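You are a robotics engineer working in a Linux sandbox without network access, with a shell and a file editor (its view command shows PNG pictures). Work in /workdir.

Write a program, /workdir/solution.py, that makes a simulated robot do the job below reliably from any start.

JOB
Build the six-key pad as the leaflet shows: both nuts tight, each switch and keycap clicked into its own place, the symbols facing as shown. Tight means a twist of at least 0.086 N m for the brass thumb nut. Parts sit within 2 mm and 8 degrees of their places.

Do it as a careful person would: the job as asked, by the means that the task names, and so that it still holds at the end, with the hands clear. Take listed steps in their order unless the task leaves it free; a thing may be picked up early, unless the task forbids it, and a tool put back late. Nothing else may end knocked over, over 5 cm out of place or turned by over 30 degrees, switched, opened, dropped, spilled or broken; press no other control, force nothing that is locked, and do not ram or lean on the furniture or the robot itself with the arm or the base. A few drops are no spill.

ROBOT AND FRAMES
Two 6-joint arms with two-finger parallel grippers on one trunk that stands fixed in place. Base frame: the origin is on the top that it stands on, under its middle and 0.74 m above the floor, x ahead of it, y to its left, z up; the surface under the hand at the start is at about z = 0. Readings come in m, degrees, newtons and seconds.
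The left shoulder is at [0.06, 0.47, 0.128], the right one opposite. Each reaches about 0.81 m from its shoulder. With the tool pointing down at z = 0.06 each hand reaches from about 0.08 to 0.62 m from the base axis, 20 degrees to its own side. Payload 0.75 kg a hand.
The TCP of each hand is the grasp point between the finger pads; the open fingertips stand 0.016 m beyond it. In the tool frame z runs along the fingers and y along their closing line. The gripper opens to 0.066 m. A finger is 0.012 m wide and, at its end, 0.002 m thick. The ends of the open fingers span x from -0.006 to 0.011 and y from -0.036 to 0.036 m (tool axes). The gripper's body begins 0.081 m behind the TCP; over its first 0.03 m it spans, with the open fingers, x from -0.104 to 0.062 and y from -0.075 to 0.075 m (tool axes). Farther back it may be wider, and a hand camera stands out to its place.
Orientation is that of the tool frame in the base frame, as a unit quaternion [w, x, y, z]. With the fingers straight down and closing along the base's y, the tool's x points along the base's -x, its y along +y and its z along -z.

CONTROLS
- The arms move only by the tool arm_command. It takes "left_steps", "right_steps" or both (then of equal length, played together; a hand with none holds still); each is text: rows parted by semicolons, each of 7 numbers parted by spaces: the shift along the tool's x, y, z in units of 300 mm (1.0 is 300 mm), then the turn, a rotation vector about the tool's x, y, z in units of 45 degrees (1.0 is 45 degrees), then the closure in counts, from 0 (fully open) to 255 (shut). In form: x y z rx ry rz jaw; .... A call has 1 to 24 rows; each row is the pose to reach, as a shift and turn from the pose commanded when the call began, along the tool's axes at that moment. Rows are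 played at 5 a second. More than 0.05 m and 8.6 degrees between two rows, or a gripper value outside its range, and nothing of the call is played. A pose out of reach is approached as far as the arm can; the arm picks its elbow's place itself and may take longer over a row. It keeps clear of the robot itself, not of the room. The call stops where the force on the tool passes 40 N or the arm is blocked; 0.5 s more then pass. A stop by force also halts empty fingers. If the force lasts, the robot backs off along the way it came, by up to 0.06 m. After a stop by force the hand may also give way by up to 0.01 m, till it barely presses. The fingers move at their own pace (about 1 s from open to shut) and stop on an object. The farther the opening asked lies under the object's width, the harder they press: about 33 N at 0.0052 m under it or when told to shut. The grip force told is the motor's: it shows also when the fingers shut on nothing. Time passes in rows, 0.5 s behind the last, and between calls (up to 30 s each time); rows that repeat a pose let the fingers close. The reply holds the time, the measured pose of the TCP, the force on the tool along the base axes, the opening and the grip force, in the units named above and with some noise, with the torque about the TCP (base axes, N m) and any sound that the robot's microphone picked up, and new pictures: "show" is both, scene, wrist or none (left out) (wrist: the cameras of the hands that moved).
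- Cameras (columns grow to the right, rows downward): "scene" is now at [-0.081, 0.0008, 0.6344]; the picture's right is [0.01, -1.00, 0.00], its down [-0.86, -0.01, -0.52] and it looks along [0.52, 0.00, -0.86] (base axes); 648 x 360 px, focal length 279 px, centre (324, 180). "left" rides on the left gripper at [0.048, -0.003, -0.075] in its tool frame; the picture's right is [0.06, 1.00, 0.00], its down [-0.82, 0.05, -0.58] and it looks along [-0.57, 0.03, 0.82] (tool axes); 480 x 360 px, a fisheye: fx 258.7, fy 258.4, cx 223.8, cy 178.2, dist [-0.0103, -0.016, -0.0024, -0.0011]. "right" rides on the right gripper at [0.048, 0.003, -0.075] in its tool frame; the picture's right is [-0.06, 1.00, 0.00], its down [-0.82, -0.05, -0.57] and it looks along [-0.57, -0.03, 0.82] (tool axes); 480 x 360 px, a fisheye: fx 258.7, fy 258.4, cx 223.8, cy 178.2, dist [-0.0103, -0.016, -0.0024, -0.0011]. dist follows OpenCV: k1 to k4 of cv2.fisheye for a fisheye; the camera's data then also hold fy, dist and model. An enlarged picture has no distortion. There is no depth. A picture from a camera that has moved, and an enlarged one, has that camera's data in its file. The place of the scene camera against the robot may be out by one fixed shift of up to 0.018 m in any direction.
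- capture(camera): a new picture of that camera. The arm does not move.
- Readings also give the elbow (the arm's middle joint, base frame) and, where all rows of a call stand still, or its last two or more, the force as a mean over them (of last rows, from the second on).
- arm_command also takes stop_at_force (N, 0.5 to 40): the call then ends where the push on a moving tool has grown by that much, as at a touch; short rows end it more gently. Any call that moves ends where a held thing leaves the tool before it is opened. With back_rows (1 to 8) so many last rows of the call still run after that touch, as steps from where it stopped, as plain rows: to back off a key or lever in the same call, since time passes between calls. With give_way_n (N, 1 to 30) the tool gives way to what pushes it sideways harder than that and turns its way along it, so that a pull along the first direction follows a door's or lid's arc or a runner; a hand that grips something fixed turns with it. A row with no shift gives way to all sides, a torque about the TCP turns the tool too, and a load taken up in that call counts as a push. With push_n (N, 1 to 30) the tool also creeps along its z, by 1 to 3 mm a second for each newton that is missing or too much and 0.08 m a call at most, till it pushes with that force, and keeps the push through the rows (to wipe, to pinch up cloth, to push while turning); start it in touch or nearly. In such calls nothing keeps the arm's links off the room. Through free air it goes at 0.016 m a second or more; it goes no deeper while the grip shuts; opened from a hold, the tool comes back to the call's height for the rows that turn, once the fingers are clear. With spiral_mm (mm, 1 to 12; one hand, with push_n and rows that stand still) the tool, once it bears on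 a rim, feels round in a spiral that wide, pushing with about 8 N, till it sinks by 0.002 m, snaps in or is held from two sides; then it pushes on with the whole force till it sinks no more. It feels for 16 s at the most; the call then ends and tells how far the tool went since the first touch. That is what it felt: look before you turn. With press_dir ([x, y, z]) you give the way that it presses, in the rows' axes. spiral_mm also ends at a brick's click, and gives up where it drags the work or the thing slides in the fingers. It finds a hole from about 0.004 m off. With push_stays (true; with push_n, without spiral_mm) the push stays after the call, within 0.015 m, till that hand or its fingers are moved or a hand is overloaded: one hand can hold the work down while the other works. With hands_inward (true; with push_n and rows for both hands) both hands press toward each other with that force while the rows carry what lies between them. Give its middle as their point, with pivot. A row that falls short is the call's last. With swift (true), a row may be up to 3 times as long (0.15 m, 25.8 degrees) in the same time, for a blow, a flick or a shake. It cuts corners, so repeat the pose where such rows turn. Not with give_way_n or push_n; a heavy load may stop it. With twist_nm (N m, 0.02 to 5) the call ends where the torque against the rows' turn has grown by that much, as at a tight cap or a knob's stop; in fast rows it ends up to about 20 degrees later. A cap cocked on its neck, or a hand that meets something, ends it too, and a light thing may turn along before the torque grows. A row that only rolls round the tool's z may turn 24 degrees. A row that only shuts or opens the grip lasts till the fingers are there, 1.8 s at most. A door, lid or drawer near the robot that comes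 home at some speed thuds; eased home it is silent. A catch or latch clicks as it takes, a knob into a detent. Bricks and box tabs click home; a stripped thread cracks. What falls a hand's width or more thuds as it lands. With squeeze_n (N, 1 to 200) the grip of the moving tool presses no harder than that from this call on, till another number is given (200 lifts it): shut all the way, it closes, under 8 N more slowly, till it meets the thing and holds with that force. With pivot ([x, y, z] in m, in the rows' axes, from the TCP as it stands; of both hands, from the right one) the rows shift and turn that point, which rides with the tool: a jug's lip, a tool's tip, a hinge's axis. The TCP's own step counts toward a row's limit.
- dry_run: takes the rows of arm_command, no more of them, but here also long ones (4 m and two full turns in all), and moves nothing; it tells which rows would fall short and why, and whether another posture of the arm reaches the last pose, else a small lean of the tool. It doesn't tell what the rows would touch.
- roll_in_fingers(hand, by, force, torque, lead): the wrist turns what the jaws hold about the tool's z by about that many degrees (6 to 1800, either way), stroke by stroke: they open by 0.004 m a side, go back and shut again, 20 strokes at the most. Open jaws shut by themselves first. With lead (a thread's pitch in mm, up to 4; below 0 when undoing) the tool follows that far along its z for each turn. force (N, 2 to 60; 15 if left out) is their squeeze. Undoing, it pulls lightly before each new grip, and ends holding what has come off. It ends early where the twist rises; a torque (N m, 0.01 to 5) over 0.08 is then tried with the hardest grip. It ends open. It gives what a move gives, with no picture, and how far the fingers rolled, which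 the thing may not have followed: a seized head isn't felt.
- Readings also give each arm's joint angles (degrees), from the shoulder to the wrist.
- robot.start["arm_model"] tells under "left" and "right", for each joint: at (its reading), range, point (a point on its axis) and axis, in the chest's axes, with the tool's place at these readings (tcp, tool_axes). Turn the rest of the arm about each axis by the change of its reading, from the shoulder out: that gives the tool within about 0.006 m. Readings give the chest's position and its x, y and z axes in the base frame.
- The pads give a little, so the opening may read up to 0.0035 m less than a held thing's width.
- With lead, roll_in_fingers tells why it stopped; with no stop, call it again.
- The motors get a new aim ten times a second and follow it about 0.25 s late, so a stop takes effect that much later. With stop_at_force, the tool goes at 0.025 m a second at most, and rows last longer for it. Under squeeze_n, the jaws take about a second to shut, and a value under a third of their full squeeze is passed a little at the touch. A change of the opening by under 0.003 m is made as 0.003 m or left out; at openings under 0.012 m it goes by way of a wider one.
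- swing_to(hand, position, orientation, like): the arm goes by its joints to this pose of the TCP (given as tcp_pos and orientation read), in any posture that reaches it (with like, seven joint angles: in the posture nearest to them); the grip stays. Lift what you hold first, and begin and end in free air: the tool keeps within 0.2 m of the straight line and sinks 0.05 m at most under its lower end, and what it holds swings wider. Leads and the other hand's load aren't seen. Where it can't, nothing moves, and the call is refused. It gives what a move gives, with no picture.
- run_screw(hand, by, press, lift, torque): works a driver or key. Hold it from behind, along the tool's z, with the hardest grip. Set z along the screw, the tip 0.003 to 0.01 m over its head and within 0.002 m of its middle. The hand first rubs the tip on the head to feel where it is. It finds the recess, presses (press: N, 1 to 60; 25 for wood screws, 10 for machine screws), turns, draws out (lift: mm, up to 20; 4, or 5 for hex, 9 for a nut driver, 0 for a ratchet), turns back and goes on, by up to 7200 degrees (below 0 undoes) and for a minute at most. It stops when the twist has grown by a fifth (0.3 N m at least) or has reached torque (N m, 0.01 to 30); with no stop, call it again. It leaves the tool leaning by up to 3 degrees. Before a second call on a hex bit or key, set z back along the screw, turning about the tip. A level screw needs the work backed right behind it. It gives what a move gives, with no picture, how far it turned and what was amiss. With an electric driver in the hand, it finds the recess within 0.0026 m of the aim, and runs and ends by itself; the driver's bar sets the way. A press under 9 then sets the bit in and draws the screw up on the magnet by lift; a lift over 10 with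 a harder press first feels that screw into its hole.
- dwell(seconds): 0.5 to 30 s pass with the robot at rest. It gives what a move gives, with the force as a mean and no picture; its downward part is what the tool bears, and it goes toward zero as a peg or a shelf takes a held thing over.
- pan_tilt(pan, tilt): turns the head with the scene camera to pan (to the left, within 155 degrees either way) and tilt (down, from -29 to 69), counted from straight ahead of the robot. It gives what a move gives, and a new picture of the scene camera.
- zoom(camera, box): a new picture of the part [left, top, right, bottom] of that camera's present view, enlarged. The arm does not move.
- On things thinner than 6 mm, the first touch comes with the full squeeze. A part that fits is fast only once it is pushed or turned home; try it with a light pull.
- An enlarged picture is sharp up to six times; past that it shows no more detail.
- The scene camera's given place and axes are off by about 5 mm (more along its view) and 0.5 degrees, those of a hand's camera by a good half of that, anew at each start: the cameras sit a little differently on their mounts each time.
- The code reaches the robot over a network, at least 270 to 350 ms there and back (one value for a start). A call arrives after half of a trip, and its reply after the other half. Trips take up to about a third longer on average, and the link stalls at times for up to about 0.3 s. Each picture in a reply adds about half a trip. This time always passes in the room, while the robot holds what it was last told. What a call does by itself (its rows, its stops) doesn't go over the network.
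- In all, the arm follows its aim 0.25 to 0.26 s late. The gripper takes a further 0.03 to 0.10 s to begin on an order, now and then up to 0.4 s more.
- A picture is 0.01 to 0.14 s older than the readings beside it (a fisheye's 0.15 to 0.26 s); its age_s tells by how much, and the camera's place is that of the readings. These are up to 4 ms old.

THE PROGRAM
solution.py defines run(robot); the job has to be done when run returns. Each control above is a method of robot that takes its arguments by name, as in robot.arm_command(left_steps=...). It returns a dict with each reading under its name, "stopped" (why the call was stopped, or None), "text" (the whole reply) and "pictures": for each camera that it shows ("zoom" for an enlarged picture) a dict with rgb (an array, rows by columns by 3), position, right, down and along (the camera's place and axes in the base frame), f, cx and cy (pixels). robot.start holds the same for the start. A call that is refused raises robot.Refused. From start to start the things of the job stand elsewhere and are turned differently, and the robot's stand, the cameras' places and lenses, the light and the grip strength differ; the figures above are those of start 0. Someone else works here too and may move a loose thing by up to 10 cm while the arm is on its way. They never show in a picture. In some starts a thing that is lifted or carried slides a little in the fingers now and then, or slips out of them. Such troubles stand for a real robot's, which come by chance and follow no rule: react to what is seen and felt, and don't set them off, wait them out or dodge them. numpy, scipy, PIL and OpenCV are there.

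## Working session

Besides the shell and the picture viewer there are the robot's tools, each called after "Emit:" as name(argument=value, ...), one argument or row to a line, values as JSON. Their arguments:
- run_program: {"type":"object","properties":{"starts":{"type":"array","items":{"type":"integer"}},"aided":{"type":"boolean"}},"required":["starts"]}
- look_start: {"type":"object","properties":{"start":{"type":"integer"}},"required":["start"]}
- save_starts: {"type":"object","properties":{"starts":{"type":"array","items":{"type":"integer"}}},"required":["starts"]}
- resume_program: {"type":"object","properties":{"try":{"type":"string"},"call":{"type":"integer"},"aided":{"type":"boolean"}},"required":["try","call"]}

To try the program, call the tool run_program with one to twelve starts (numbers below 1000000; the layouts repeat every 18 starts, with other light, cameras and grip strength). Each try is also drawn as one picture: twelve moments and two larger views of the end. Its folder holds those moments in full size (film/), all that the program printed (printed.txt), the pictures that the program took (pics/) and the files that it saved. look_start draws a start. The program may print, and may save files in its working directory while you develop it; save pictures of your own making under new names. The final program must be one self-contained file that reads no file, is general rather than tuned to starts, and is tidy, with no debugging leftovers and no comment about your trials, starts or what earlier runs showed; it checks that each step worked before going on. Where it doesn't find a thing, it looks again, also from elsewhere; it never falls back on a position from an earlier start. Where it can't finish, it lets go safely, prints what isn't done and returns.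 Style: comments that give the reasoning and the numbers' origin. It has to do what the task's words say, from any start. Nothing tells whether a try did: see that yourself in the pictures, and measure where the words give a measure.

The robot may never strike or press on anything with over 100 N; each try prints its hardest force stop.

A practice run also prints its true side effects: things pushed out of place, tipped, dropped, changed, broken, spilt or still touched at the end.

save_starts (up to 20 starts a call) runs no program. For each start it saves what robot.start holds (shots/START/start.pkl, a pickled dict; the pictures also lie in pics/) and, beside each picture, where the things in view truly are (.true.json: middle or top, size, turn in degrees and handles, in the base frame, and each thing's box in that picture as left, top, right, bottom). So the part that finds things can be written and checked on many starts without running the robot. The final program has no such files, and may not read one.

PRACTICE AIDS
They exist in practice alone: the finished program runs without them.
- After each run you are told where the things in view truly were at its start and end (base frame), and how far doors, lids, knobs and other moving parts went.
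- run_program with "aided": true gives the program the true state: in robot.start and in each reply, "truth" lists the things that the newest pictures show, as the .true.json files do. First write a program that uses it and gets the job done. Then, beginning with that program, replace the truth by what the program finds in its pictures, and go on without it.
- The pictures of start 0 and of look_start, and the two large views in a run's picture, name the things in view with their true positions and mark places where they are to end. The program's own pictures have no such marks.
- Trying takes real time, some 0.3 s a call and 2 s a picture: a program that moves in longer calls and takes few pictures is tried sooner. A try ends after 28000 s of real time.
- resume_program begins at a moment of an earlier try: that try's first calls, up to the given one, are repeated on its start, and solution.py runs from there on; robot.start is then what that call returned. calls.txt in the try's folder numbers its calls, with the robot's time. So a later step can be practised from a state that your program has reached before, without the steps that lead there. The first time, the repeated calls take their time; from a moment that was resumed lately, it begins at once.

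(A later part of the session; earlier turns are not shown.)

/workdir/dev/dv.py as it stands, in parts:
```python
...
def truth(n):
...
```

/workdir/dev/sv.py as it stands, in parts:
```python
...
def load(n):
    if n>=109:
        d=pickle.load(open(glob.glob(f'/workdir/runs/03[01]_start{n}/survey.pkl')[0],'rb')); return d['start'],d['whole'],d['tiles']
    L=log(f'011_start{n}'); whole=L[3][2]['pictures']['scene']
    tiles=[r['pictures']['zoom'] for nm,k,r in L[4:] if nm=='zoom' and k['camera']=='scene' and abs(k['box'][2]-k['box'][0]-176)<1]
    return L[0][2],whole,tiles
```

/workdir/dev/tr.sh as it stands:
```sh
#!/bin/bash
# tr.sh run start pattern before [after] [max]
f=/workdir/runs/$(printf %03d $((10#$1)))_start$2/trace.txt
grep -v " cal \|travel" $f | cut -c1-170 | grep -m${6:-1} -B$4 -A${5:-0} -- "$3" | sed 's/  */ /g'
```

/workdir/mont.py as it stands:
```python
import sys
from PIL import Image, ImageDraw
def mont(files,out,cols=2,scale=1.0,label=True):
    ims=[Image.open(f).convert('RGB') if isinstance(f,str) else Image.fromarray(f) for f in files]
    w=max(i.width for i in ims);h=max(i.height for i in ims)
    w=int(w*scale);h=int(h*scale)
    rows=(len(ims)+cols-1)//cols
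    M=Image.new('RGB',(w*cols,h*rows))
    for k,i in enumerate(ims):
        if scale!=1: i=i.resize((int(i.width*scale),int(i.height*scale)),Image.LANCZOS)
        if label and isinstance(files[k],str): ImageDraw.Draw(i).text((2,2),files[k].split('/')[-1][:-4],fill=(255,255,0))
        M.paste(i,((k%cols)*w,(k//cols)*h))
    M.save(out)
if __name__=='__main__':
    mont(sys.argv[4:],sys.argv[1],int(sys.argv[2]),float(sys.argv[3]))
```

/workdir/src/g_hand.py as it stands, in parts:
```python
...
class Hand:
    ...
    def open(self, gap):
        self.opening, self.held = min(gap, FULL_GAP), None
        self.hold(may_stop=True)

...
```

View /workdir/pics/m1.png

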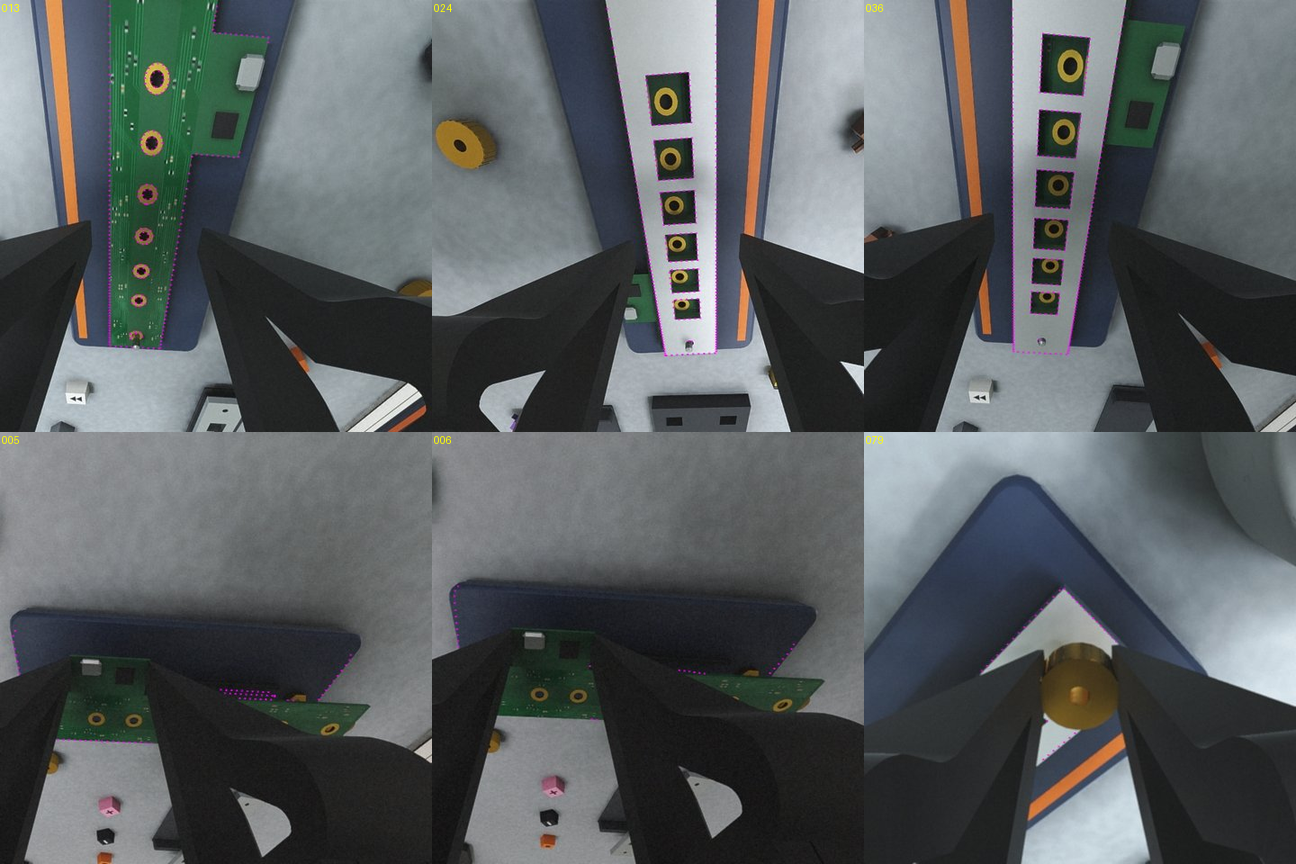

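```bash
cd /workdir/runs; python -c "
import pickle
for n in (105,):
    t=pickle.load(open(f'036_start{n}/truth_end.pkl','rb'))
    for x in t:
        if 'plate' in x['name'] or 'circuit' in x['name'] or 'base' in x['name']: print(n,{k:v for k,v in x.items() if k not in ('box',)})
"; cd ..; R=runs/036_start105/ov; python mont.py pics/m1.png 3 1 $R/012.jpg $R/020.jpg $R/022.jpg $R/023.jpg $R/029.jpg $R/030.jpg; grep -c . runs/036_start105/calls.txt
```

```text
105 {'name': 'keypad base', 'centre': [0.265, 0.011, 0.016], 'size': [0.19, 0.084, 0.031], 'yaw': -88.0, 'tilt': 0, 'foot_top_z': [0.0, 0.031]}
105 {'name': 'keypad circuit board', 'centre': [0.275, 0.011, 0.022], 'size': [0.17, 0.05, 0.005], 'yaw': -89.0, 'tilt': 1, 'foot_top_z': [0.018, 0.026]}
105 {'name': 'switch plate', 'centre': [0.265, 0.011, 0.024], 'size': [0.17, 0.032, 0.005], 'yaw': -88.0, 'tilt': 1, 'foot_top_z': [0.02, 0.028]}
632
```

View /workdir/pics/m1.png

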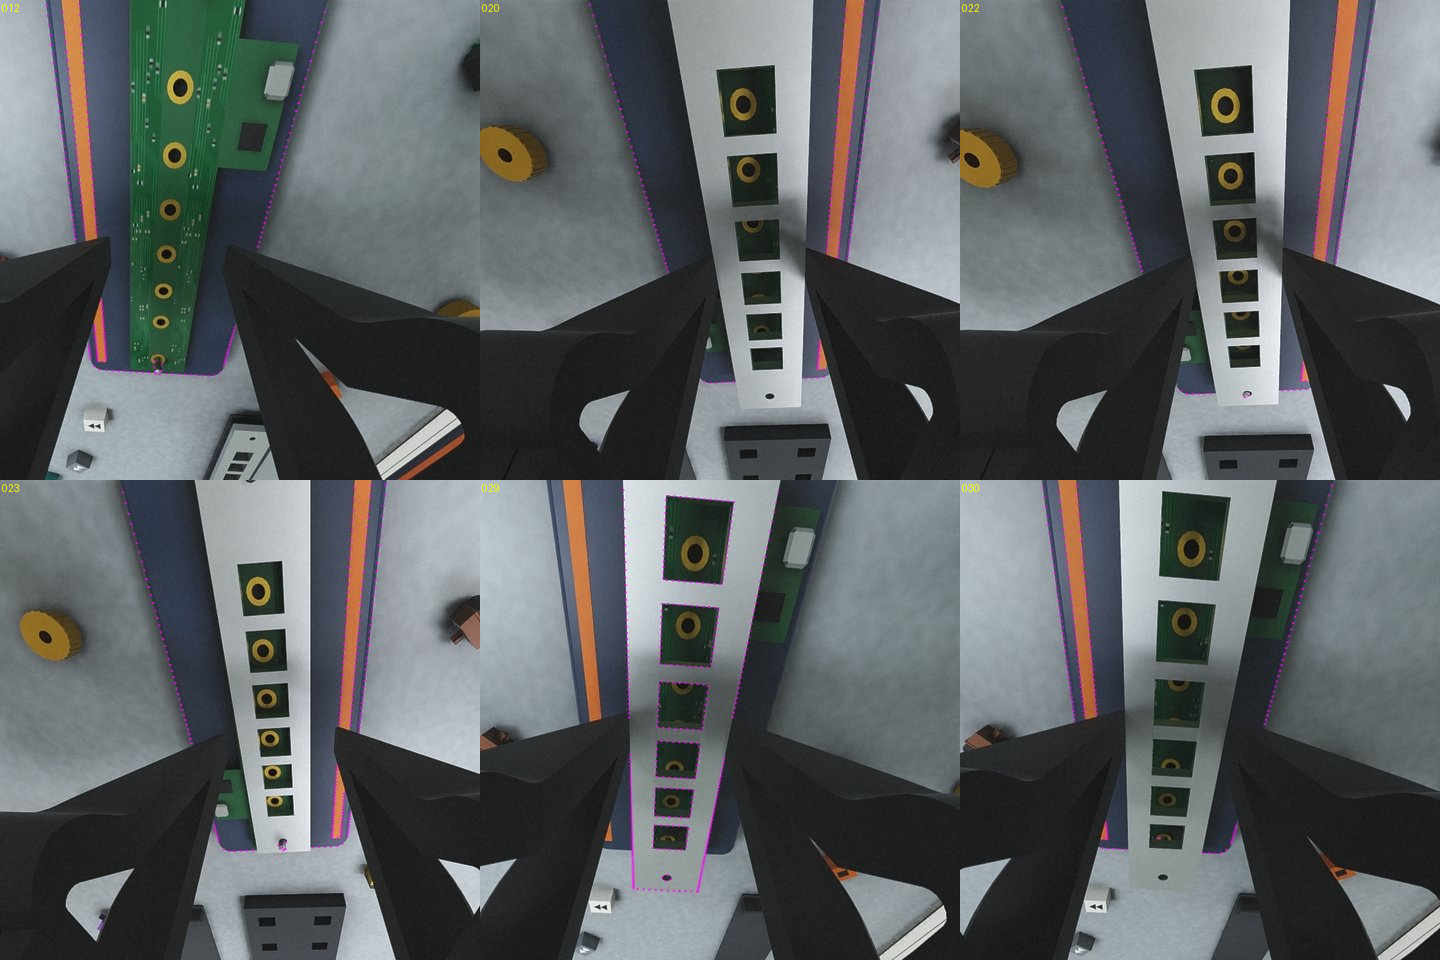

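```bash
cd /workdir/runs; for d in 036_start*; do echo "== $d"; grep "LAYERS\|check \|seated circuit\|seated switch plate" $d/trace.txt | head -16 | sed 's/^\[[^]]*\] *//; s/  */ /g; s/ov[0-9]* //; s/seated //; s/circuit board/PCB/; s/switch //' | tr '\n' '|'; echo; done
```

```text
== 036_start100
PCB 0.98/310 [-0.11 -0.62 -0.35 -0.08 0.13 -0.06] aside 0.71 h -0.17|plate 0.99/380 [ 0.72 -0.37 -0.41 -0.13 0.29 -0.07] aside 0.86 h -0.01|check plate|LAYERS 0.96/171 [-0.73 -0.14 -0.03]|LAYERS 0.93/169 [-1.07 -0.31 -0.08]|LAYERS 0.96/151 [-1.05 -0.96 -0.08]|LAYERS 0.94/173 [-0.14 -0.3 0.16]|LAYERS 0.95/163 [-0.01 -0.62 0. ]|LAYERS 0.95/171 [-0.24 -0.72 0.01]|LAYERS 0.97/156 [-0.01 -0.69 -0.02]|LAYERS 0.94/170 [-0.31 -0.76 -0.01]|LAYERS 0.97/161 [-0.02 -0.69 -0. ]|
== 036_start101
PCB 0.97/307 [ 0.12 0.03 -0.53 0.14 -0.24 -0.07] aside 0.18 h -0.19|plate 0.97/397 [ 0.33 0.29 -0.18 0.21 0.03 0.03] aside 0.47 h -0.11|check plate|LAYERS 0.95/172 [-0.25 -0.13 -0.07]|LAYERS 0.97/171 [-0.4 -0.22 -0.02]|LAYERS 0.97/155 [-0.33 -0.4 -0.04]|LAYERS 0.93/169 [-0.26 -0.04 -0. ]|
== 036_start102
PCB 0.96/312 [ 0.08 0.29 -0.65 0. 0.06 -0. ] aside 0.30 h -0.57|plate 1.00/369 [ 0.2 0.69 -0.21 0.16 -0.13 0.01] aside 0.73 h -0.01|check plate|LAYERS 0.95/172 [-1.05 -0.2 -0.03]|LAYERS 0.98/175 [-1.17 -0.24 -0.04]|LAYERS 0.92/165 [-1.05 -0.23 0.01]|LAYERS 0.91/172 [ 0.1 -0.03 -0.29]|check nut 1|LAYERS 0.98/173 [-0.16 -0.25 -0.21]|
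== 036_start104
PCB 0.95/319 [-0.75 -0.27 -0.48 0.1 -0.3 0.07] aside 0.84 h -0.08|plate 1.00/389 [ 0.16 0.28 -0.31 -0.08 -0.2 0.09] aside 0.44 h -0.04|check plate|LAYERS 0.94/169 [-1.03 -0.73 -0.02]|LAYERS 0.98/169 [-0.8 -0.51 -0.01]|LAYERS 0.94/158 [-1.04 -0.72 0.07]|LAYERS 0.95/170 [-0.18 -0.29 -0.01]|check nut 1|LAYERS 0.99/174 [ 0.02 -0.1 -0.03]|check nut 2|LAYERS 0.99/172 [ 0.08 -0.01 0.11]|
== 036_start105
PCB 0.95/313 [-0.16 -0.16 -0.42 -0.07 -0.22 -0.14] aside 0.38 h -0.13|plate 1.00/362 [ 0.33 -0.58 0.17 0.16 -0.87 0.02] aside 0.69 h 1.33|plate 0.96/395 [ 0.39 -0.07 0.6 0.17 -0.91 -0.09] aside 0.44 h 1.81|plate 0.96/404 [ 0.08 0.49 0.72 0.06 -0.91 -0.01] aside 0.51 h 1.92|plate 0.95/403 [-0.41 -0.04 0.62 0.12 -0.96 -0.07] aside 0.45 h 1.90|plate 0.95/402 [-0.11 -0.42 0.77 0.14 -1.05 -0.06] aside 0.51 h 2.16|plate 0.95/398 [-0.07 0.26 0.76 0.11 -1.05 -0.05] aside 0.33 h 2.16|plate 0.96/402 [ 0.04 0.27 0.84 0.09 -1.09 -0.07] aside 0.38 h 2.29|
== 036_start106
PCB 0.98/322 [-0.14 -0.18 -0.1 0.11 -0.28 -0.02] aside 0.25 h 0.29|plate 1.00/425 [-0.76 -0.48 -0.49 0.2 -0.1 -0. ] aside 0.90 h -0.32|check plate|LAYERS 0.94/171 [ 0.06 0.07 -0.02]|LAYERS 0.97/172 [ 0.14 0.03 -0.01]|
== 036_start107
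PCB 0.97/330 [-0.55 -0.53 -0.72 0.15 -0.05 0.01] aside 0.77 h -0.63|plate 1.00/384 [ 0.18 -0.2 -0.15 0.01 -0.14 0.26] aside 0.58 h 0.03|check plate|LAYERS 0.91/174 [-0.67 -0.52 -0.28]|
== 036_start108
PCB 0.96/309 [ 0.3 -0.23 -0.63 -0.16 -0.09 0.03] aside 0.40 h -0.50|plate 1.00/382 [-0.05 0.12 -0.41 0.12 0.02 -0.12] aside 0.29 h -0.37|check plate|LAYERS 0.95/173 [ 0.35 -0.33 0.22]|LAYERS 0.97/174 [ 0.35 -0.35 0.22]|LAYERS 0.98/161 [ 0.35 -0.97 0.02]|LAYERS 0.95/170 [-0.34 0.28 -0.04]|LAYERS 0.98/160 [-0.06 0.12 -0. ]|LAYERS 0.94/170 [-0.17 0.19 -0.06]|
== 036_start111
PCB 0.94/464 [-0.54 0.27 -0.25 0.12 -0.75 0.05] aside 0.65 h 0.75|plate 1.00/384 [ 0.56 -0.36 -0.33 0.16 0.03 0.06] aside 0.72 h -0.26|check plate|LAYERS 0.97/174 [-0.94 0.67 -0.01]|LAYERS 0.97/177 [-1.07 0.3 0.34]|LAYERS 0.96/166 [-0.9 -0.14 0.09]|LAYERS 0.94/171 [-0.07 0.09 0.04]|check nut 1|LAYERS 0.98/175 [-0.45 0.27 0.06]|check nut 2|LAYERS 0.97/175 [-0.36 0.25 0.09]|
== 036_start113
PCB 0.99/386 [ 0.37 -0.61 -0.66 -0.21 0.13 -0.04] aside 0.77 h -0.46|plate 1.00/423 [-0.1 0.05 -0.49 -0.14 -0.05 0.1 ] aside 0.21 h -0.40|check plate|LAYERS 0.97/172 [ 0.53 -0.67 -0.09]|LAYERS 0.99/173 [ 0.7 -0.73 -0.09]|LAYERS 0.96/160 [ 0.35 -0.71 -0.14]|LAYERS 0.96/170 [ 0.15 0.25 -0.15]|check nut 1|LAYERS 0.99/173 [-0.02 0.3 -0.12]|check nut 2|LAYERS 0.97/172 [-0.06 0.33 -0.13]|
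== 036_start114
PCB 0.96/305 [ 0.18 0.14 -0.58 -0.01 -0.26 -0.32] aside 0.60 h -0.23|plate 1.00/385 [ 0.14 0.25 -0.34 0.02 -0.07 0.09] aside 0.40 h -0.24|check plate|LAYERS 0.93/171 [-0.16 0. -0.41]|LAYERS 0.95/172 [-0.11 -0.2 -0.42]|LAYERS 0.98/161 [-0.09 -0.19 -0.3 ]|LAYERS 0.92/172 [-0.18 0.13 0. ]|
== 036_start117
PCB 0.95/453 [-0.45 -0.36 -0.14 0.21 -0.82 -0.24] aside 0.84 h 0.97|plate 1.00/381 [-0.07 0.21 -0.14 -0.04 0.03 -0.02] aside 0.25 h -0.09|check plate|LAYERS 0.99/174 [ 0.3 -0.21 -0.17]|LAYERS 0.99/174 [ 0.18 -0.3 -0.17]|LAYERS 0.99/161 [ 0.24 -0.38 -0.22]|LAYERS 0.92/170 [-0.09 0.12 -0.2 ]|
```

```bash
cd /workdir/runs; python -c "
import pickle,glob
for d in sorted(glob.glob('036_start*')):
    t=pickle.load(open(d+'/truth_end.pkl','rb')); y={x['name']:x for x in t}
    b=y['keypad base']['yaw']; w=lambda a:(a-b+180)%360-180
    print(d[-3:],'base',b,'plate',w(y['switch plate']['yaw']),'pcb',w(y['keypad circuit board']['yaw']),[(x['name'].split()[0],w(x['yaw']),x['centre'][2]) for x in t if ('key switch' in x['name'] or 'cap' in x['name']) and x['centre'][2]>.024], open(d+'/trace.txt').read().count('snap'))
"; cat ../start0/pics/000_scene.true.json 2>/dev/null | head -c 1500; ls ../start0/pics ../shots/0/pics
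```

```text
100 base -90.0 plate -180.0 pcb 0.0 [('blue', -180.0, 0.027), ('brown', -180.0, 0.027), ('green', -180.0, 0.027)] 0
101 base -113.0 plate 0.0 pcb 0.0 [('green', 0.0, 0.027), ('purple', -180.0, 0.027), ('teal', 1.0, 0.037), ('grey', 0.0, 0.037), ('orange', 90.0, 0.037), ('black', -180.0, 0.037), ('pink', 60.0, 0.027)] 9
102 base -177.0 plate 0.0 pcb 0.0 [] 0
104 base 5.0 plate -180.0 pcb 0.0 [('red', 0.0, 0.027)] 0
105 base -88.0 plate 0.0 pcb -1.0 [] 0
106 base -93.0 plate 0.0 pcb 0.0 [('red', 124.0, 0.033), ('blue', 0.0, 0.027), ('green', 0.0, 0.027), ('purple', 0.0, 0.027), ('grey', 0.0, 0.037), ('black', -180.0, 0.037)] 6
107 base -83.0 plate 0.0 pcb 0.0 [] 0
108 base -2.0 plate 0.0 pcb 0.0 [('red', -180.0, 0.027), ('blue', -180.0, 0.027), ('brown', -180.0, 0.027), ('white', 1.0, 0.037), ('teal', -90.0, 0.037), ('grey', 0.0, 0.037), ('orange', 1.0, 0.04)] 7
111 base -88.0 plate 0.0 pcb 0.0 [] 0
113 base 79.0 plate 179.0 pcb -1.0 [] 0
114 base 14.0 plate 0.0 pcb 0.0 [('red', 0.0, 0.027), ('blue', -180.0, 0.027), ('brown', -164.0, 0.03), ('white', 0.0, 0.037), ('grey', 0.0, 0.037)] 5
117 base -90.0 plate 0.0 pcb 0.0 [('brown', -180.0, 0.027), ('green', -180.0, 0.027), ('orange', -89.0, 0.037), ('black', -180.0, 0.037)] 4
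../shots/0/pics:
000_left.json
000_left.png
000_left.true.json
000_right.json
000_right.png
000_right.true.json
000_scene.json
000_scene.png
000_scene.true.json

../start0/pics:
000_left.json
000_left.png
000_right.json
000_right.png
000_scene.json
000_scene.png
```

```bash
cd /workdir; ls pics | head -80; ls runs/036_start100/pics | head; ls runs/036_start100/pics | wc -l; grep -n "loose\|held" runs/036_start101/trace.txt | sed -n 8,14p | cut -c1-80;  grep "===== switch plate" -A8 runs/036_start100/trace.txt runs/036_start104/trace.txt runs/036_start113/trace.txt runs/036_start102/trace.txt runs/036_start108/trace.txt| grep loose | cut -c1-90
```

```text
b1.png
b2.png
b3.png
leaf.png
m.png
m1.png
s1.png
s10.png
s12.png
s13.png
s2_0.png
s2_1.png
s2_2.png
s3.png
s5a.png
s5b.png
s5c.png
s6a.png
s6b.png
s7.png
s8.png
s9.png
side.png
t.png
000_left.json
000_left.png
000_right.json
000_right.png
000_scene.json
000_scene.png
001_scene.json
001_scene.png
007_scene.json
007_scene.png
508
66:[ 136  246.8]   loose ov13 0.93/437 [-0.35  0.06 -0.    0.21  0.05  0.01] at 
69:[ 146  260.5]   held ov14 0.83/420 [ 0.09 -0.07 -0.5  -0.91 -0.42  0.13] gap 
71:[ 149  267.1]     held ov15 0.93/416 [-0.02 -0.01  0.01  0.45 -0.02  0.  ] ga
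74:[ 153  271.9]     held ov17 0.94/416 [ 0.    0.01  0.    0.16  0.01 -0.  ] ga
78:[ 163  285.1]     held ov19 0.96/415 [ 0.   -0.    0.01  0.01  0.   -0.  ] ga
94:[ 188  322.6] loose ov28 0.97/400 [-0.17  0.11  0.19 -0.06 -0.01  0.05] at [2
105:[ 220  366.1]   loose ov33 0.88/242 [-0.12 -0.4  -0.01  0.02 -0.86 -0.03] at
runs/036_start100/trace.txt-[ 125  212.5]   loose ov12 0.94/350 [-1.99  2.21  1.29  0.17 -
runs/036_start100/trace.txt-[ 129  226.2]   loose ov13 0.93/366 [ 1.08  0.38 -0.12  0.07 -
runs/036_start104/trace.txt-[ 199  329.0]   loose ov19 1.00/397 [-1.32  3.58  7.19 -0.1  -
runs/036_start104/trace.txt-[ 202  332.9]   loose ov20 1.00/429 [-0.27  0.21 -0.19 -0.08  
runs/036_start113/trace.txt-[ 120  225.7]   loose ov12 1.00/404 [-2.86  0.96 -1.81  0.88  
runs/036_start113/trace.txt-[ 123  231.3]   loose ov13 1.00/461 [-0.11  0.17 -0.11  0.32 -
runs/036_start102/trace.txt-[ 137  242.9]   loose ov12 1.00/378 [ 0.22 -0.59  2.28 -0.08  
runs/036_start102/trace.txt-[ 140  247.1]   loose ov13 1.00/414 [-0.05 -0.29 -0.11  0.   -
runs/036_start108/trace.txt-[ 120  208.1]   loose ov12 1.00/388 [-1.29  0.31  0.34  0.48 -
runs/036_start108/trace.txt-[ 123  216.0]   loose ov13 1.00/433 [ 0.04  0.02 -0.07  0.1  -
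runs/036_start108/trace.txt-[ 145  258.1]   loose ov16 1.00/374 [ 0.82 -0.87 -0.08 -0.11 -
runs/036_start108/trace.txt-[ 148  262.2]   loose ov17 0.99/417 [-0.03  0.37 -0.01  0.05  
```

```bash
cd /workdir; python mont.py pics/m1.png 3 1 runs/036_start100/ov/012.jpg runs/036_start104/ov/019.jpg runs/036_start113/ov/012.jpg runs/036_start102/ov/012.jpg runs/036_start108/ov/012.jpg runs/036_start101/ov/012.jpg
```

```text
(no output)
```

View /workdir/pics/m1.png

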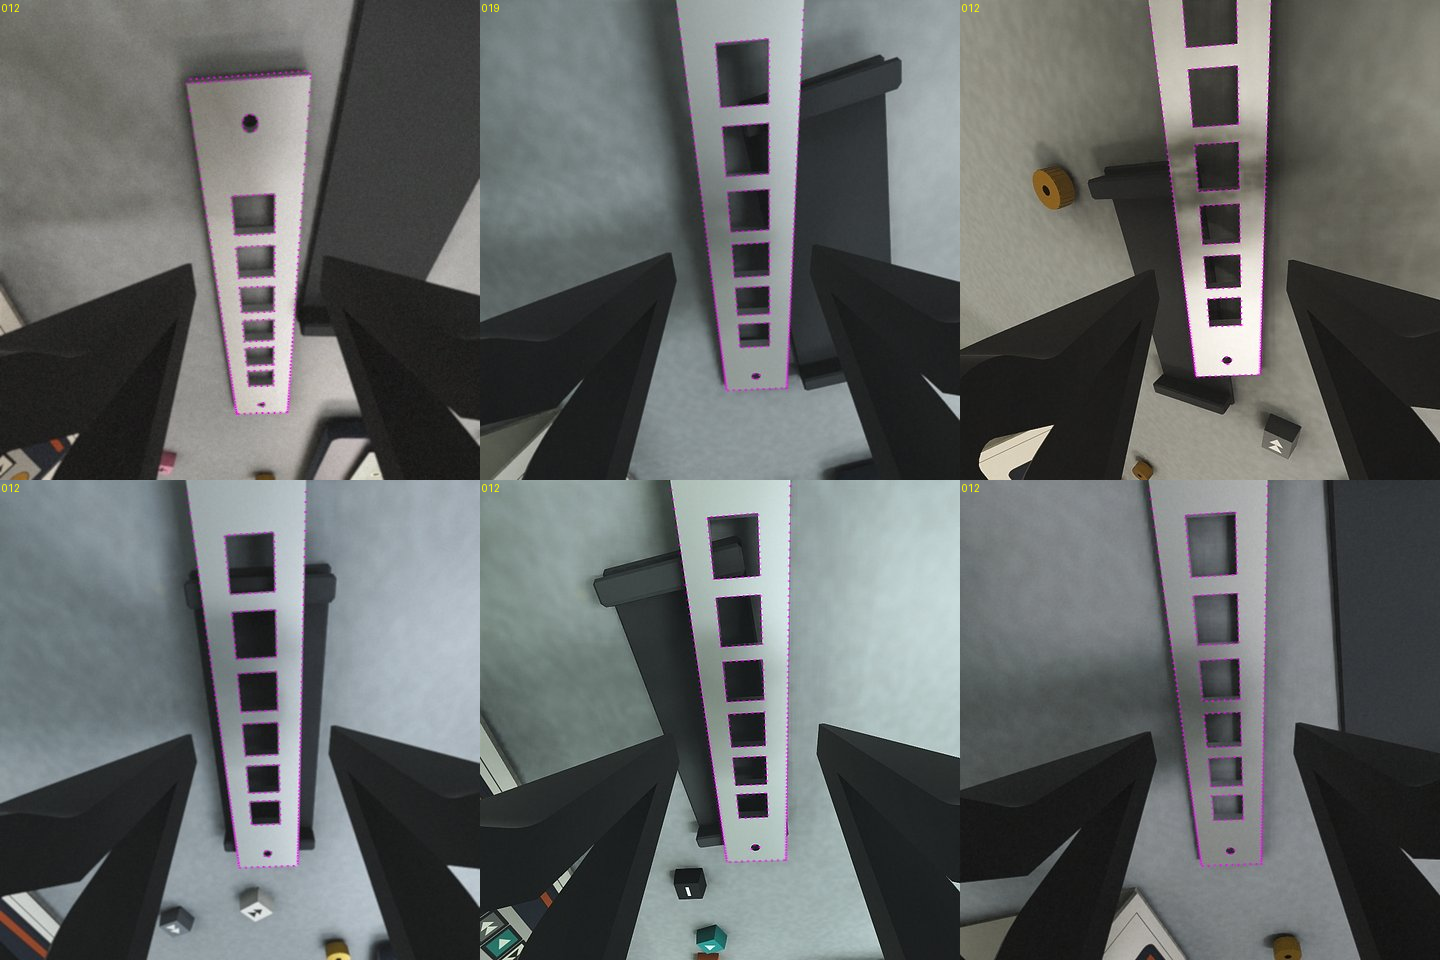

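View /workdir/pics/leaf.png

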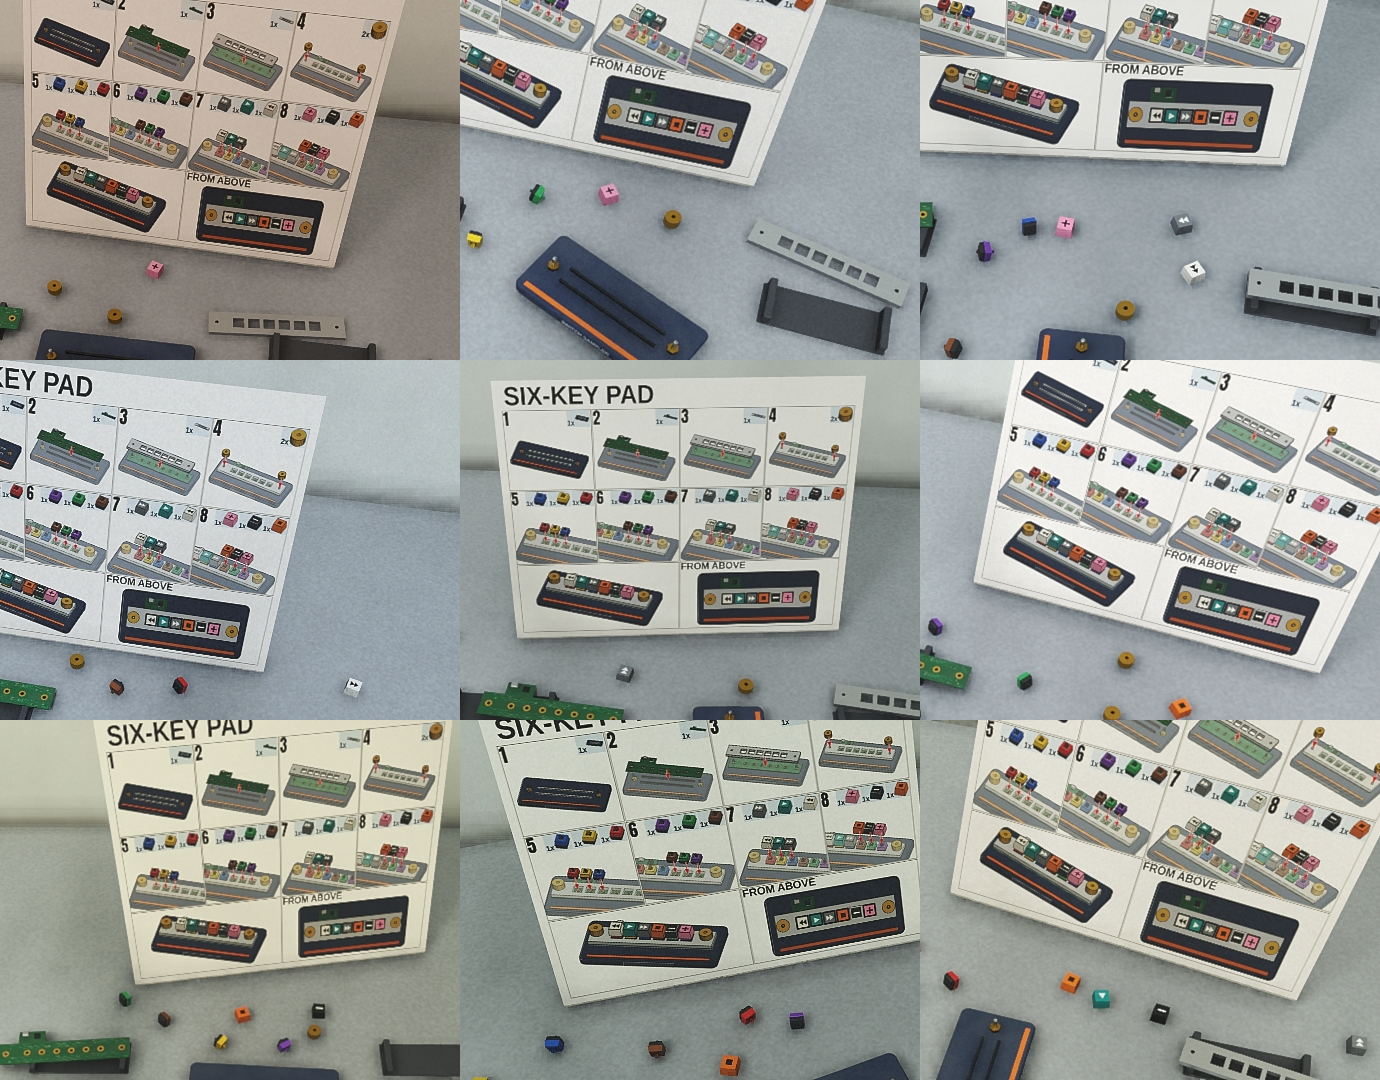

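```bash
cd /workdir/dev; python -c "
from dv import *
for n in range(18):
    t=truth(n)
    f=lambda k:(t[k]['centre'][:2],t[k]['yaw'],t[k]['tilt']) if k in t else None
    print(n,'plate',f('switch plate'),'pcb',f('keypad circuit board'),'base',f('keypad base'),[(k,v['yaw']) for k,v in t.items() if 'stand' in k or 'rest' in k or 'rack' in k])
print(list(truth(0)))
print(open('/workdir/shots/0/pics/000_scene.true.json').read()[:900])
"
```

```text
0 plate ([0.341, -0.168], -98.0, 0) pcb ([0.367, 0.305], -90.0, 0) base ([0.255, 0.117], -2.0, 0) []
1 plate ([0.358, -0.255], -90.0, 0) pcb ([0.383, 0.235], -97.0, 0) base ([0.311, 0.003], -94.0, 0) []
2 plate ([0.286, -0.201], -70.0, 0) pcb ([0.37, 0.26], -87.0, 7) base ([0.247, 0.011], 89.0, 0) []
3 plate ([0.366, -0.273], -99.0, 0) pcb ([0.428, 0.202], -74.0, 3) base ([0.258, -0.043], -87.0, 0) []
4 plate ([0.295, -0.283], -91.0, 0) pcb ([0.367, 0.205], -90.0, 0) base ([0.145, -0.07], -84.0, 0) []
5 plate ([0.27, -0.358], -95.0, 29) pcb ([0.305, 0.072], -88.0, 8) base ([0.193, -0.103], 78.0, 0) []
6 plate ([0.315, -0.192], -87.0, 0) pcb ([0.36, 0.318], -90.0, 0) base ([0.312, 0.134], 14.0, 0) []
7 plate ([0.305, -0.286], -73.0, 0) pcb ([0.349, 0.221], -85.0, 0) base ([0.203, -0.013], 47.0, 0) []
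8 plate ([0.316, -0.209], -90.0, 0) pcb ([0.358, 0.193], -92.0, 0) base ([0.19, 0.08], 20.0, 0) []
9 plate ([0.378, -0.169], -90.0, 0) pcb ([0.332, 0.358], -84.0, 34) base ([0.273, 0.075], -90.0, 0) []
10 plate ([0.402, -0.097], -85.0, 0) pcb ([0.367, 0.305], -90.0, 0) base ([0.308, 0.095], -90.0, 0) []
11 plate ([0.428, -0.2], -102.0, 0) pcb ([0.352, 0.29], -97.0, 6) base ([0.295, 0.007], -113.0, 0) []
12 plate ([0.36, -0.222], -89.0, 0) pcb ([0.366, 0.277], -76.0, 0) base ([0.177, 0.006], -175.0, 0) []
13 plate ([0.308, -0.205], -90.0, 0) pcb ([0.335, 0.252], -91.0, 0) base ([0.183, 0.006], -120.0, 0) []
14 plate ([0.39, -0.278], -102.0, 7) pcb ([0.362, 0.144], -95.0, 0) base ([0.28, -0.069], 4.0, 0) []
15 plate ([0.348, -0.218], -89.0, 0) pcb ([0.36, 0.226], -91.0, 0) base ([0.265, 0.011], -88.0, 0) []
16 plate ([0.308, -0.288], -84.0, 0) pcb ([0.368, 0.225], -85.0, 0) base ([0.298, -0.034], -93.0, 0) []
17 plate ([0.376, -0.325], -96.0, 0) pcb ([0.367, 0.155], -90.0, 0) base ([0.294, -0.076], -83.0, 0) []
['keypad base', 'keypad circuit board', 'switch plate', 'brass thumb nut', 'brass thumb nut2', 'red key switch', 'yellow key switch', 'blue key switch', 'brown key switch', 'green key switch', 'purple key switch', 'white keycap', 'teal keycap', 'grey keycap', 'orange keycap', 'black keycap']
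{"time_s": 0.0, "things": [{"name": "keypad base", "centre": [0.255, 0.117, 0.016], "size": [0.19, 0.084, 0.031], "yaw": -2.0, "tilt": 0, "foot_top_z": [0.0, 0.031], "box": [258, 166, 299, 235]}, {"name": "keypad circuit board", "centre": [0.367, 0.305, 0.016], "size": [0.17, 0.05, 0.005], "yaw": -90.0, "tilt": 0, "foot_top_z": [0.014, 0.019], "box": [181, 152, 246, 168]}, {"name": "switch plate", "centre": [0.341, -0.168, 0.017], "size": [0.17, 0.032, 0.005], "yaw": -98.0, "tilt": 0, "foot_top_z": [0.014, 0.019], "box": [356, 160, 422, 178]}, {"name": "brass thumb nut", "centre": [0.205, -0.152, 0.006], "size": [0.018, 0.018, 0.012], "yaw": -167.0, "tilt": 0, "foot_top_z": [0.0, 0.012], "box": [384, 213, 392, 221]}, {"name": "brass thumb nut", "centre": [0.115, 0.179, 0.006], "size": [0.018, 0.018, 0.012], "yaw": -179.0, "tilt": 0, "foot_top_z": [0.0, 0.012], "box": [243, 248, 252, 257]
```

```bash
cd /workdir; echo 113; dev/tr.sh 36 113 "not where it was" 6 3 3; echo; echo 106; dev/tr.sh 36 106 "does not show between" 10 0 3; echo; echo 117; dev/tr.sh 36 117 "does not show between" 6 0 3;
```

```text
113
[ 556 978.0] loose ov96 0.69/344 [ 0.98 -1.54 -1.16 -0.73 4.88 -0.03] at [ 45.85 -62.05 7.14] tilt 106 colour [61. 23. 22.] med [139. 136. 126.] misfit 1.8
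[ 556 978.0] grasp left move 4.7 open 27 [1.24 0. 2.17]
[ 562 999.1] LOW ov97 0.55/337
[ 562 999.1] loose ov97 0.55/337 [ 0.79 1.66 0.13 0.9 16.33 0.03] at [ 46.11 -63.69 6.35] tilt 122 colour [nan nan nan] med [127. 123. 116.] misfit nan
[ 562 999.1] grasp right move 3.4 open 20 [ 1.11 -0. 2.26]
[ 567 1016.3] LOW ov98 NONE
[ 567 1016.3] PRINT The red switch: it is not where it was last seen.
[ 567 1016.3] free hands
[ 577 1025.8] survey missing [] base [ 190.89 -105.18 -0.04 0.07 0.03 78.39]
[ 577 1025.8] ===== red switch cpu 96
[ 577 1025.8] grasp right move 2.8 open 23 [ 1.13 -0. 2.25]
[ 580 1039.7] LOW ov99 NONE
[ 580 1039.7] PRINT The red switch: it is not where it was last seen.
[ 580 1039.7] free hands
[ 590 1049.2] survey missing [] base [ 190.89 -105.17 -0.08 0.13 0.05 78.4 ]
[ 590 1049.2] ===== red switch cpu 101
[ 590 1049.2] grasp right move 2.9 open 23 [ 1.13 -0. 2.25]
[ 593 1062.9] LOW ov100 NONE
[ 593 1062.9] PRINT The red switch: it is not where it was last seen.
[ 593 1062.9] free hands
[ 603 1072.3] survey missing [] base [ 190.89 -105.16 -0.12 0.19 0.07 78.41]
[ 603 1072.3] PRINT gave up the red switch cannot be fitted

106
[ 326 554.3] held ov61 0.73/471 [ 0.15 0.02 -0.14 0.03 -0.14 0.04] gap 14.6
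[ 330 560.7] settle [-0.02 -0.41 0.44 0.08 -0. 0.19]
[ 332 563.5] ===== brown switch cpu 74
[ 332 563.5] grasp right seat 1.1 open 27 [0. 0. 2.5]
[ 335 570.1] loose ov62 0.77/408 [-0.1 -0.26 -0.53 -2.85 -0.39 4.2 ] at [160.03 -9.77 6.99] tilt 32 colour [38. 33. 30.] med [176. 162. 146.] misfit 1.8
[ 335 570.1] grasp right seat 1.1 open 27 [0. 0. 2.5]
[ 338 574.3] loose ov63 0.74/493 [ 0.13 0.01 0.03 -0.01 0.02 0.02] at [160.11 -9.87 6.95] tilt 32 colour [33. 25. 21.] med [158. 146. 130.] misfit 2.3
[ 344 583.1] settle [0.58 0.12 0.03 0.05 0.21 0.05]
[ 345 585.0] closed F[1.0, 3.4, -0.3] Tz0.03 gap12.9
[ 348 588.1] LOW ov64 NONE
[ 348 588.1] PRINT The brown switch: it does not show between the fingers.
--
[ 356 602.2] settle [ 0.69 0.5 -0.47 -0.18 -0.05 -0.05]
[ 369 615.9] survey missing [] base [300.27 -32.44 -0.01 0.02 -0.04 -92.82]
[ 369 615.9] ===== brown switch cpu 80
[ 369 615.9] grasp right seat 1.0 open 27 [0. 0. 2.5]
[ 372 629.3] loose ov66 0.79/414 [-0.74 0.48 0.16 1.09 0.63 -0.59] at [159.87 -11.65 7.83] tilt 33 colour [73. 49. 37.] med [135. 126. 110.] misfit 0.8
[ 372 629.3] grasp right seat 1.1 open 27 [0. 0. 2.5]
[ 375 633.6] loose ov67 0.77/487 [ 0.26 0.24 -0.4 0.08 -1.33 -0.08] at [160. -11.43 7.35] tilt 32 colour [80. 53. 38.] med [126. 117. 102.] misfit 1.0
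[ 379 639.6] settle [-0.02 -0.3 0.57 0.02 -0.15 0.08]
[ 380 641.2] closed F[-1.0, -2.4, 0.9] Tz-0.02 gap13.1
[ 383 644.3] LOW ov68 NONE
[ 383 644.3] PRINT The brown switch: it does not show between the fingers.
--
[ 528 882.5] loose ov96 0.83/358 [ 0.1 0.13 -0.32 0.01 -0.01 0.01] at [ 438.29 -111.69 0.67] tilt 0 colour [42. 42. 43.] med [103. 96. 83.] misfit 1.9
[ 538 896.1] settle [ 0.22 0.08 0.2 -0.02 0.05 0.01]
[ 539 897.6] closed F[-1.3, -3.2, -0.4] Tz0.01 gap16.2
[ 542 900.6] LOW ov97 0.66/283
[ 542 900.6] held ov97 0.66/283 [ 0.04 -0.27 0.04 0.12 -0.09 0.08] gap 16.2
[ 545 906.5] LOW ov98 0.67/280
[ 545 906.5] held ov98 0.67/280 [-0. 0.01 -0.02 0.06 0.08 0.02] gap 16.2
[ 546 906.5] pad ov99 0.81/403 [-0.91 0.77 0.25 0.02 -0.01 0.14]
[ 546 906.5] both [ 0.91 -2.18 16.39 -0.06 0.05 -0.02] aside 2.37 h 16.40 F[0.0, 0.5, 2.7] Tz-0.01 gap16.2
[ 549 911.7] LOW ov100 NONE
[ 549 911.7] PRINT The black keycap: it does not show between the fingers.

117
[ 74 136.7] loose ov1 0.96/348 [ 0.18 -1.65 4.44 -0.8 -0.27 -0.05] at [329.55 360.83 8.64] tilt 34 
[ 74 136.7] grasp left seat 7.3 open 46 [-43. 27. 0.42]
[ 77 143.2] loose ov2 0.94/368 [-0.13 -0.13 0.14 -0.27 0.1 -0.07] at [329.36 360.94 8.68] tilt 34 
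[ 83 151.6] settle [-0.23 0.17 -0.06 -0.2 -0.1 0.06]
[ 84 153.0] closed F[-1.3, 0.6, 0.3] Tz-0.05 gap32.9
[ 87 156.0] LOW ov3 NONE
[ 87 156.0] PRINT The circuit board: it does not show between the fingers.
--
[ 503 750.3] LOW ov94 0.62/198
[ 503 750.3] held ov94 0.62/198 [-1.3 -0.56 2.69 -2.4 26.9 1.66] gap 16.3
[ 505 750.3] whole [ 0.44 -0.02 0. 0. 0. 0.1 ]
[ 506 750.3] pad ov96 0.79/502 [ 0.39 0.04 0.06 0.11 -0.08 0.11]
[ 506 750.3] both [ 0.82 0.56 3.58 2.23 -26.82 1.6 ] aside 1.61 h 5.99 F[0.3, -1.1, 7.6] Tz0.04 gap16.3
[ 509 759.2] LOW ov97 NONE
[ 509 759.2] PRINT The black keycap: it does not show between the fingers.
--
[ 555 824.7] held ov104 0.72/279 [-0.04 0.03 -0.1 0.08 -0. -0.01] gap 16.3
[ 556 824.7] pad ov105 0.84/440 [ 0.13 0.11 0.49 0.07 -0.14 0. ]
[ 556 824.7] both [ 0.09 0.48 8.45 -0.06 0.04 0.1 ] aside 0.50 h 8.46 F[0.1, -0.8, 2.4] Tz0.00 gap16.3
[ 560 831.6] settle [-0.06 0.12 0.63 0.04 -0.03 -0.08]
[ 562 834.9] press (3, 6, 6) F[-0.2, 1.0, 7.4] Tz-0.04 gap16.3 [ 0.41 -0.18 -0.9 ]
[ 564 836.2] LOW ov106 NONE
[ 564 836.2] PRINT The black keycap: it does not show between the fingers.
```

```bash
cd /workdir; echo 114; dev/tr.sh 36 114 "PRINT" 16 1 3 | cut -c1-130; echo; echo 100; dev/tr.sh 36 100 "get round" 7 0 2 | cut -c1-130
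```

```text
114
[ 320 504.6] press (8, 10, 10) F[-0.4, -0.6, 6.6] Tz0.04 gap12.8 [-0.04 0.09 -0.74]
[ 321 506.0] press (12, 14, 14) F[1.0, -1.4, 10.9] Tz-0.05 gap12.8 [ 0.03 0.07 -0.15]
[ 322 507.5] * arm_command ['heard: snap']
[ 322 507.5] press (16, 18, 18) F[-1.4, 0.6, 14.9] Tz-0.02 gap12.8 [ 0.37 -0.16 -0.9 ]
[ 322 507.5] click True F[-1.4, 0.6, 14.9] Tz-0.02 gap12.8
[ 327 513.1] pad ov56 0.97/270 [ 0.37 -0.95 -0.25 0.01 0. -0. ]
[ 328 513.1] seated red switch ov57 0.86/428 [-0.3 0.09 0.21 -0.32 -0.02 0.04] aside 0.32 h 0.24
[ 328 513.1] ===== white keycap cpu 61
[ 328 513.1] grasp left seat 0.2 open 30 [0. 0. 3.]
[ 332 524.2] loose ov58 0.78/267 [-0.01 -0.47 0.24 -0.37 -0.23 -0.59] at [176.67 54.4 0.24] tilt 1 colour [156. 149. 145.] med [13
[ 332 524.2] grasp left seat 0.2 open 30 [0. 0. 3.]
[ 335 527.6] loose ov59 0.76/343 [-0.28 0.02 -0.29 -0.66 0.14 -0.33] at [176.95 54.47 -0.05] tilt 1 colour [143. 136. 131.] med [1
[ 341 535.9] settle [-0.05 -0.08 -0.01 0.07 -0.03 -0.1 ]
[ 342 537.3] closed F[0.4, 0.8, 0.2] Tz0.01 gap16.3
[ 345 540.2] held ov60 0.82/296 [-0.12 0.24 -0.39 1.62 0.34 -0.11] gap 16.3
[ 349 550.4] LOW ov61 NONE
[ 349 550.4] PRINT The white keycap: it does not show between the fingers.
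[ 349 550.4] free hands
--
[ 598 900.0] both [ 4.98 -0.24 8.18 -0.22 -0.49 -0.08] aside 5.00 h 8.24 F[0.8, -0.8, -2.8] Tz0.04 gap16.3
[ 612 918.2] settle [-0.55 0.07 -0.2 0.09 0.04 -0.04]
[ 614 921.4] press (3, 6, 6) F[-0.9, 1.7, 7.6] Tz0.00 gap16.3 [ 0.15 -0.1 -0.39]
[ 616 922.8] LOW ov112 0.67/272
[ 616 922.8] held ov112 0.67/272 [-4.72 0.16 0.26 0.8 4.24 0.05] gap 16.3
[ 617 922.8] pad ov113 0.88/394 [ 0.22 -0.3 0.16 0.01 -0.12 0.11]
[ 617 922.8] both [-5.08 0.33 1.04 0.8 4.35 0.1 ] aside 5.11 h 1.49 F[-1.6, 1.4, 8.4] Tz0.00 gap16.3
[ 620 927.7] held ov114 0.74/280 [ 4.7 -0.14 0.17 -0.84 -4.17 -0.03] gap 16.3
[ 621 927.7] pad ov115 0.89/423 [-0.07 0.12 -0.1 0.02 -0.12 -0.07]
[ 621 927.7] both [ 4.51 0.18 5.47 -0.66 -3.9 0.07] aside 4.53 h 5.87 F[2.4, -4.0, -1.7] Tz0.02 gap16.3
[ 629 939.2] settle [-0.35 -0.14 -0.62 -0.05 -0.03 -0.05]
[ 631 942.4] press (3, 6, 6) F[1.0, -1.8, 8.4] Tz-0.02 gap16.3 [ 0.14 -0.21 -0.47]
[ 633 943.7] LOW ov116 0.65/249
[ 633 943.7] held ov116 0.65/249 [-3.9 0.09 -0.2 0.7 0.18 0.17] gap 16.3
[ 634 943.7] pad ov117 0.89/391 [ 0.15 -0.35 0.06 0.02 -0.12 0.18]
[ 634 943.7] both [-3.88 0.27 0.58 0.62 0.17 0.12] aside 3.90 h 0.65 F[0.5, -1.0, 9.3] Tz0.01 gap16.3
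[ 634 943.7] PRINT The teal keycap: it does not go in.
[ 634 943.7] free hands
[ 635 947.5] spot [160. 100. 0.] 0.0
[ 638 953.8] held ov118 0.84/283 [ 3.92 -0.09 0.18 -0.67 -0.22 -0.13] gap 16.3
[ 644 962.1] settle [-0.77 1.97 0.5 -0.27 -0.02 -0.05]
[ 656 971.7] survey missing [] base [311.04 134.13 0.02 -0.01 -0.02 14.15]
[ 656 971.7] ===== teal keycap cpu 100
[ 656 971.7] grasp left seat 0.1 open 30 [0. 0. 3.]
[ 659 983.6] loose ov119 0.80/266 [ -0.69 -0.4 0.06 -0.16 -0.81 -90.44] at [161.78 99.98 0.1 ] tilt 1 colour [27. 88. 85.] med [13
[ 659 983.6] grasp left seat 0.2 open 30 [0. 0. 3.]
[ 662 989.8] loose ov120 0.93/267 [-0.91 -0.02 -0.09 0.09 0.82 90.2 ] at [162.56 100.45 -0. ] tilt 0 colour [39. 99. 98.] med [124
[ 662 989.8] grasp left seat 0.1 open 30 [0. 0. 3.]
[ 665 996.0] loose ov121 0.81/267 [ -0.33 -0.72 0.03 0.79 0.1 -89.86] at [161.77 100.38 0.03] tilt 1 colour [28. 87. 85.] med [126
[ 668 1001.8] loose ov122 0.79/346 [ -0.43 0.53 -0.04 -0.83 0.7 179.95] at [162.41 100.13 -0. ] tilt 0 colour [41. 91. 89.] med [ 
[ 668 1001.8] PRINT The teal keycap: a straight move leaves the arm's reach.
[ 668 1001.8] free hands

100
[ 817 1197.8] loose ov124 0.79/243 [-0.31 0.21 -0.41 -0.07 1.38 0.55] at [180.85 413.1 8.31] tilt 101 colour [109. 61. 136.] med [
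[ 817 1197.8] grasp left move 3.0 open 20 [ 1.64 -0. 1.74]
[ 820 1202.4] loose ov125 0.80/241 [-0.15 -0.07 -0.16 -0.04 0.3 0.1 ] at [180.9 412.97 8.48] tilt 101 colour [110. 62. 138.] med [
[ 823 1206.2] loose ov126 0.83/258 [ 0.08 0.06 0.24 0.04 -0.06 0.04] at [180.87 413.19 8.36] tilt 101 colour [117. 66. 146.] med [
[ 824 1209.4] * arm_command ["left hand out of reach, approached as far as the arm can: row 8 (row 8: the arm would meet the robot
[ 826 1212.3] * arm_command ["left hand out of reach, approached as far as the arm can: row 3 (row 3: the arm would meet the robot
[ 840 1232.9] settle [ 14.73 8.02 -33. -1.18 -0.46 1.12]
[ 840 1232.9] PRINT The purple switch: the fingers do not get round it.
--
[ 856 1256.2] loose ov127 0.85/201 [-0.68 0.01 0.7 -0.26 0.25 0.07] at [181.25 412.93 8.32] tilt 101 colour [ 96. 52. 117.] med [1
[ 856 1256.2] grasp left move 2.8 open 23 [ 1.63 -0. 1.76]
[ 859 1261.1] loose ov128 0.82/223 [-0.09 0.22 -0.08 0.07 -0.15 -0.07] at [181.03 412.9 8.43] tilt 101 colour [103. 58. 129.] med 
[ 859 1261.1] grasp left move 2.9 open 23 [ 1.63 -0. 1.75]
[ 862 1265.8] loose ov129 0.82/222 [-0.17 -0.08 -0.12 0. 0.03 -0.03] at [181.1 412.81 8.61] tilt 101 colour [105. 59. 130.] med [1
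[ 865 1269.8] loose ov130 0.82/244 [ 0.12 0.1 0.11 0.05 -0.12 0.03] at [181.01 412.91 8.47] tilt 101 colour [107. 61. 134.] med [1
[ 882 1297.8] settle [ 16.07 8.19 -35.27 -1.1 -0.75 1.26]
[ 882 1297.8] PRINT The purple switch: the fingers do not get round it.
```

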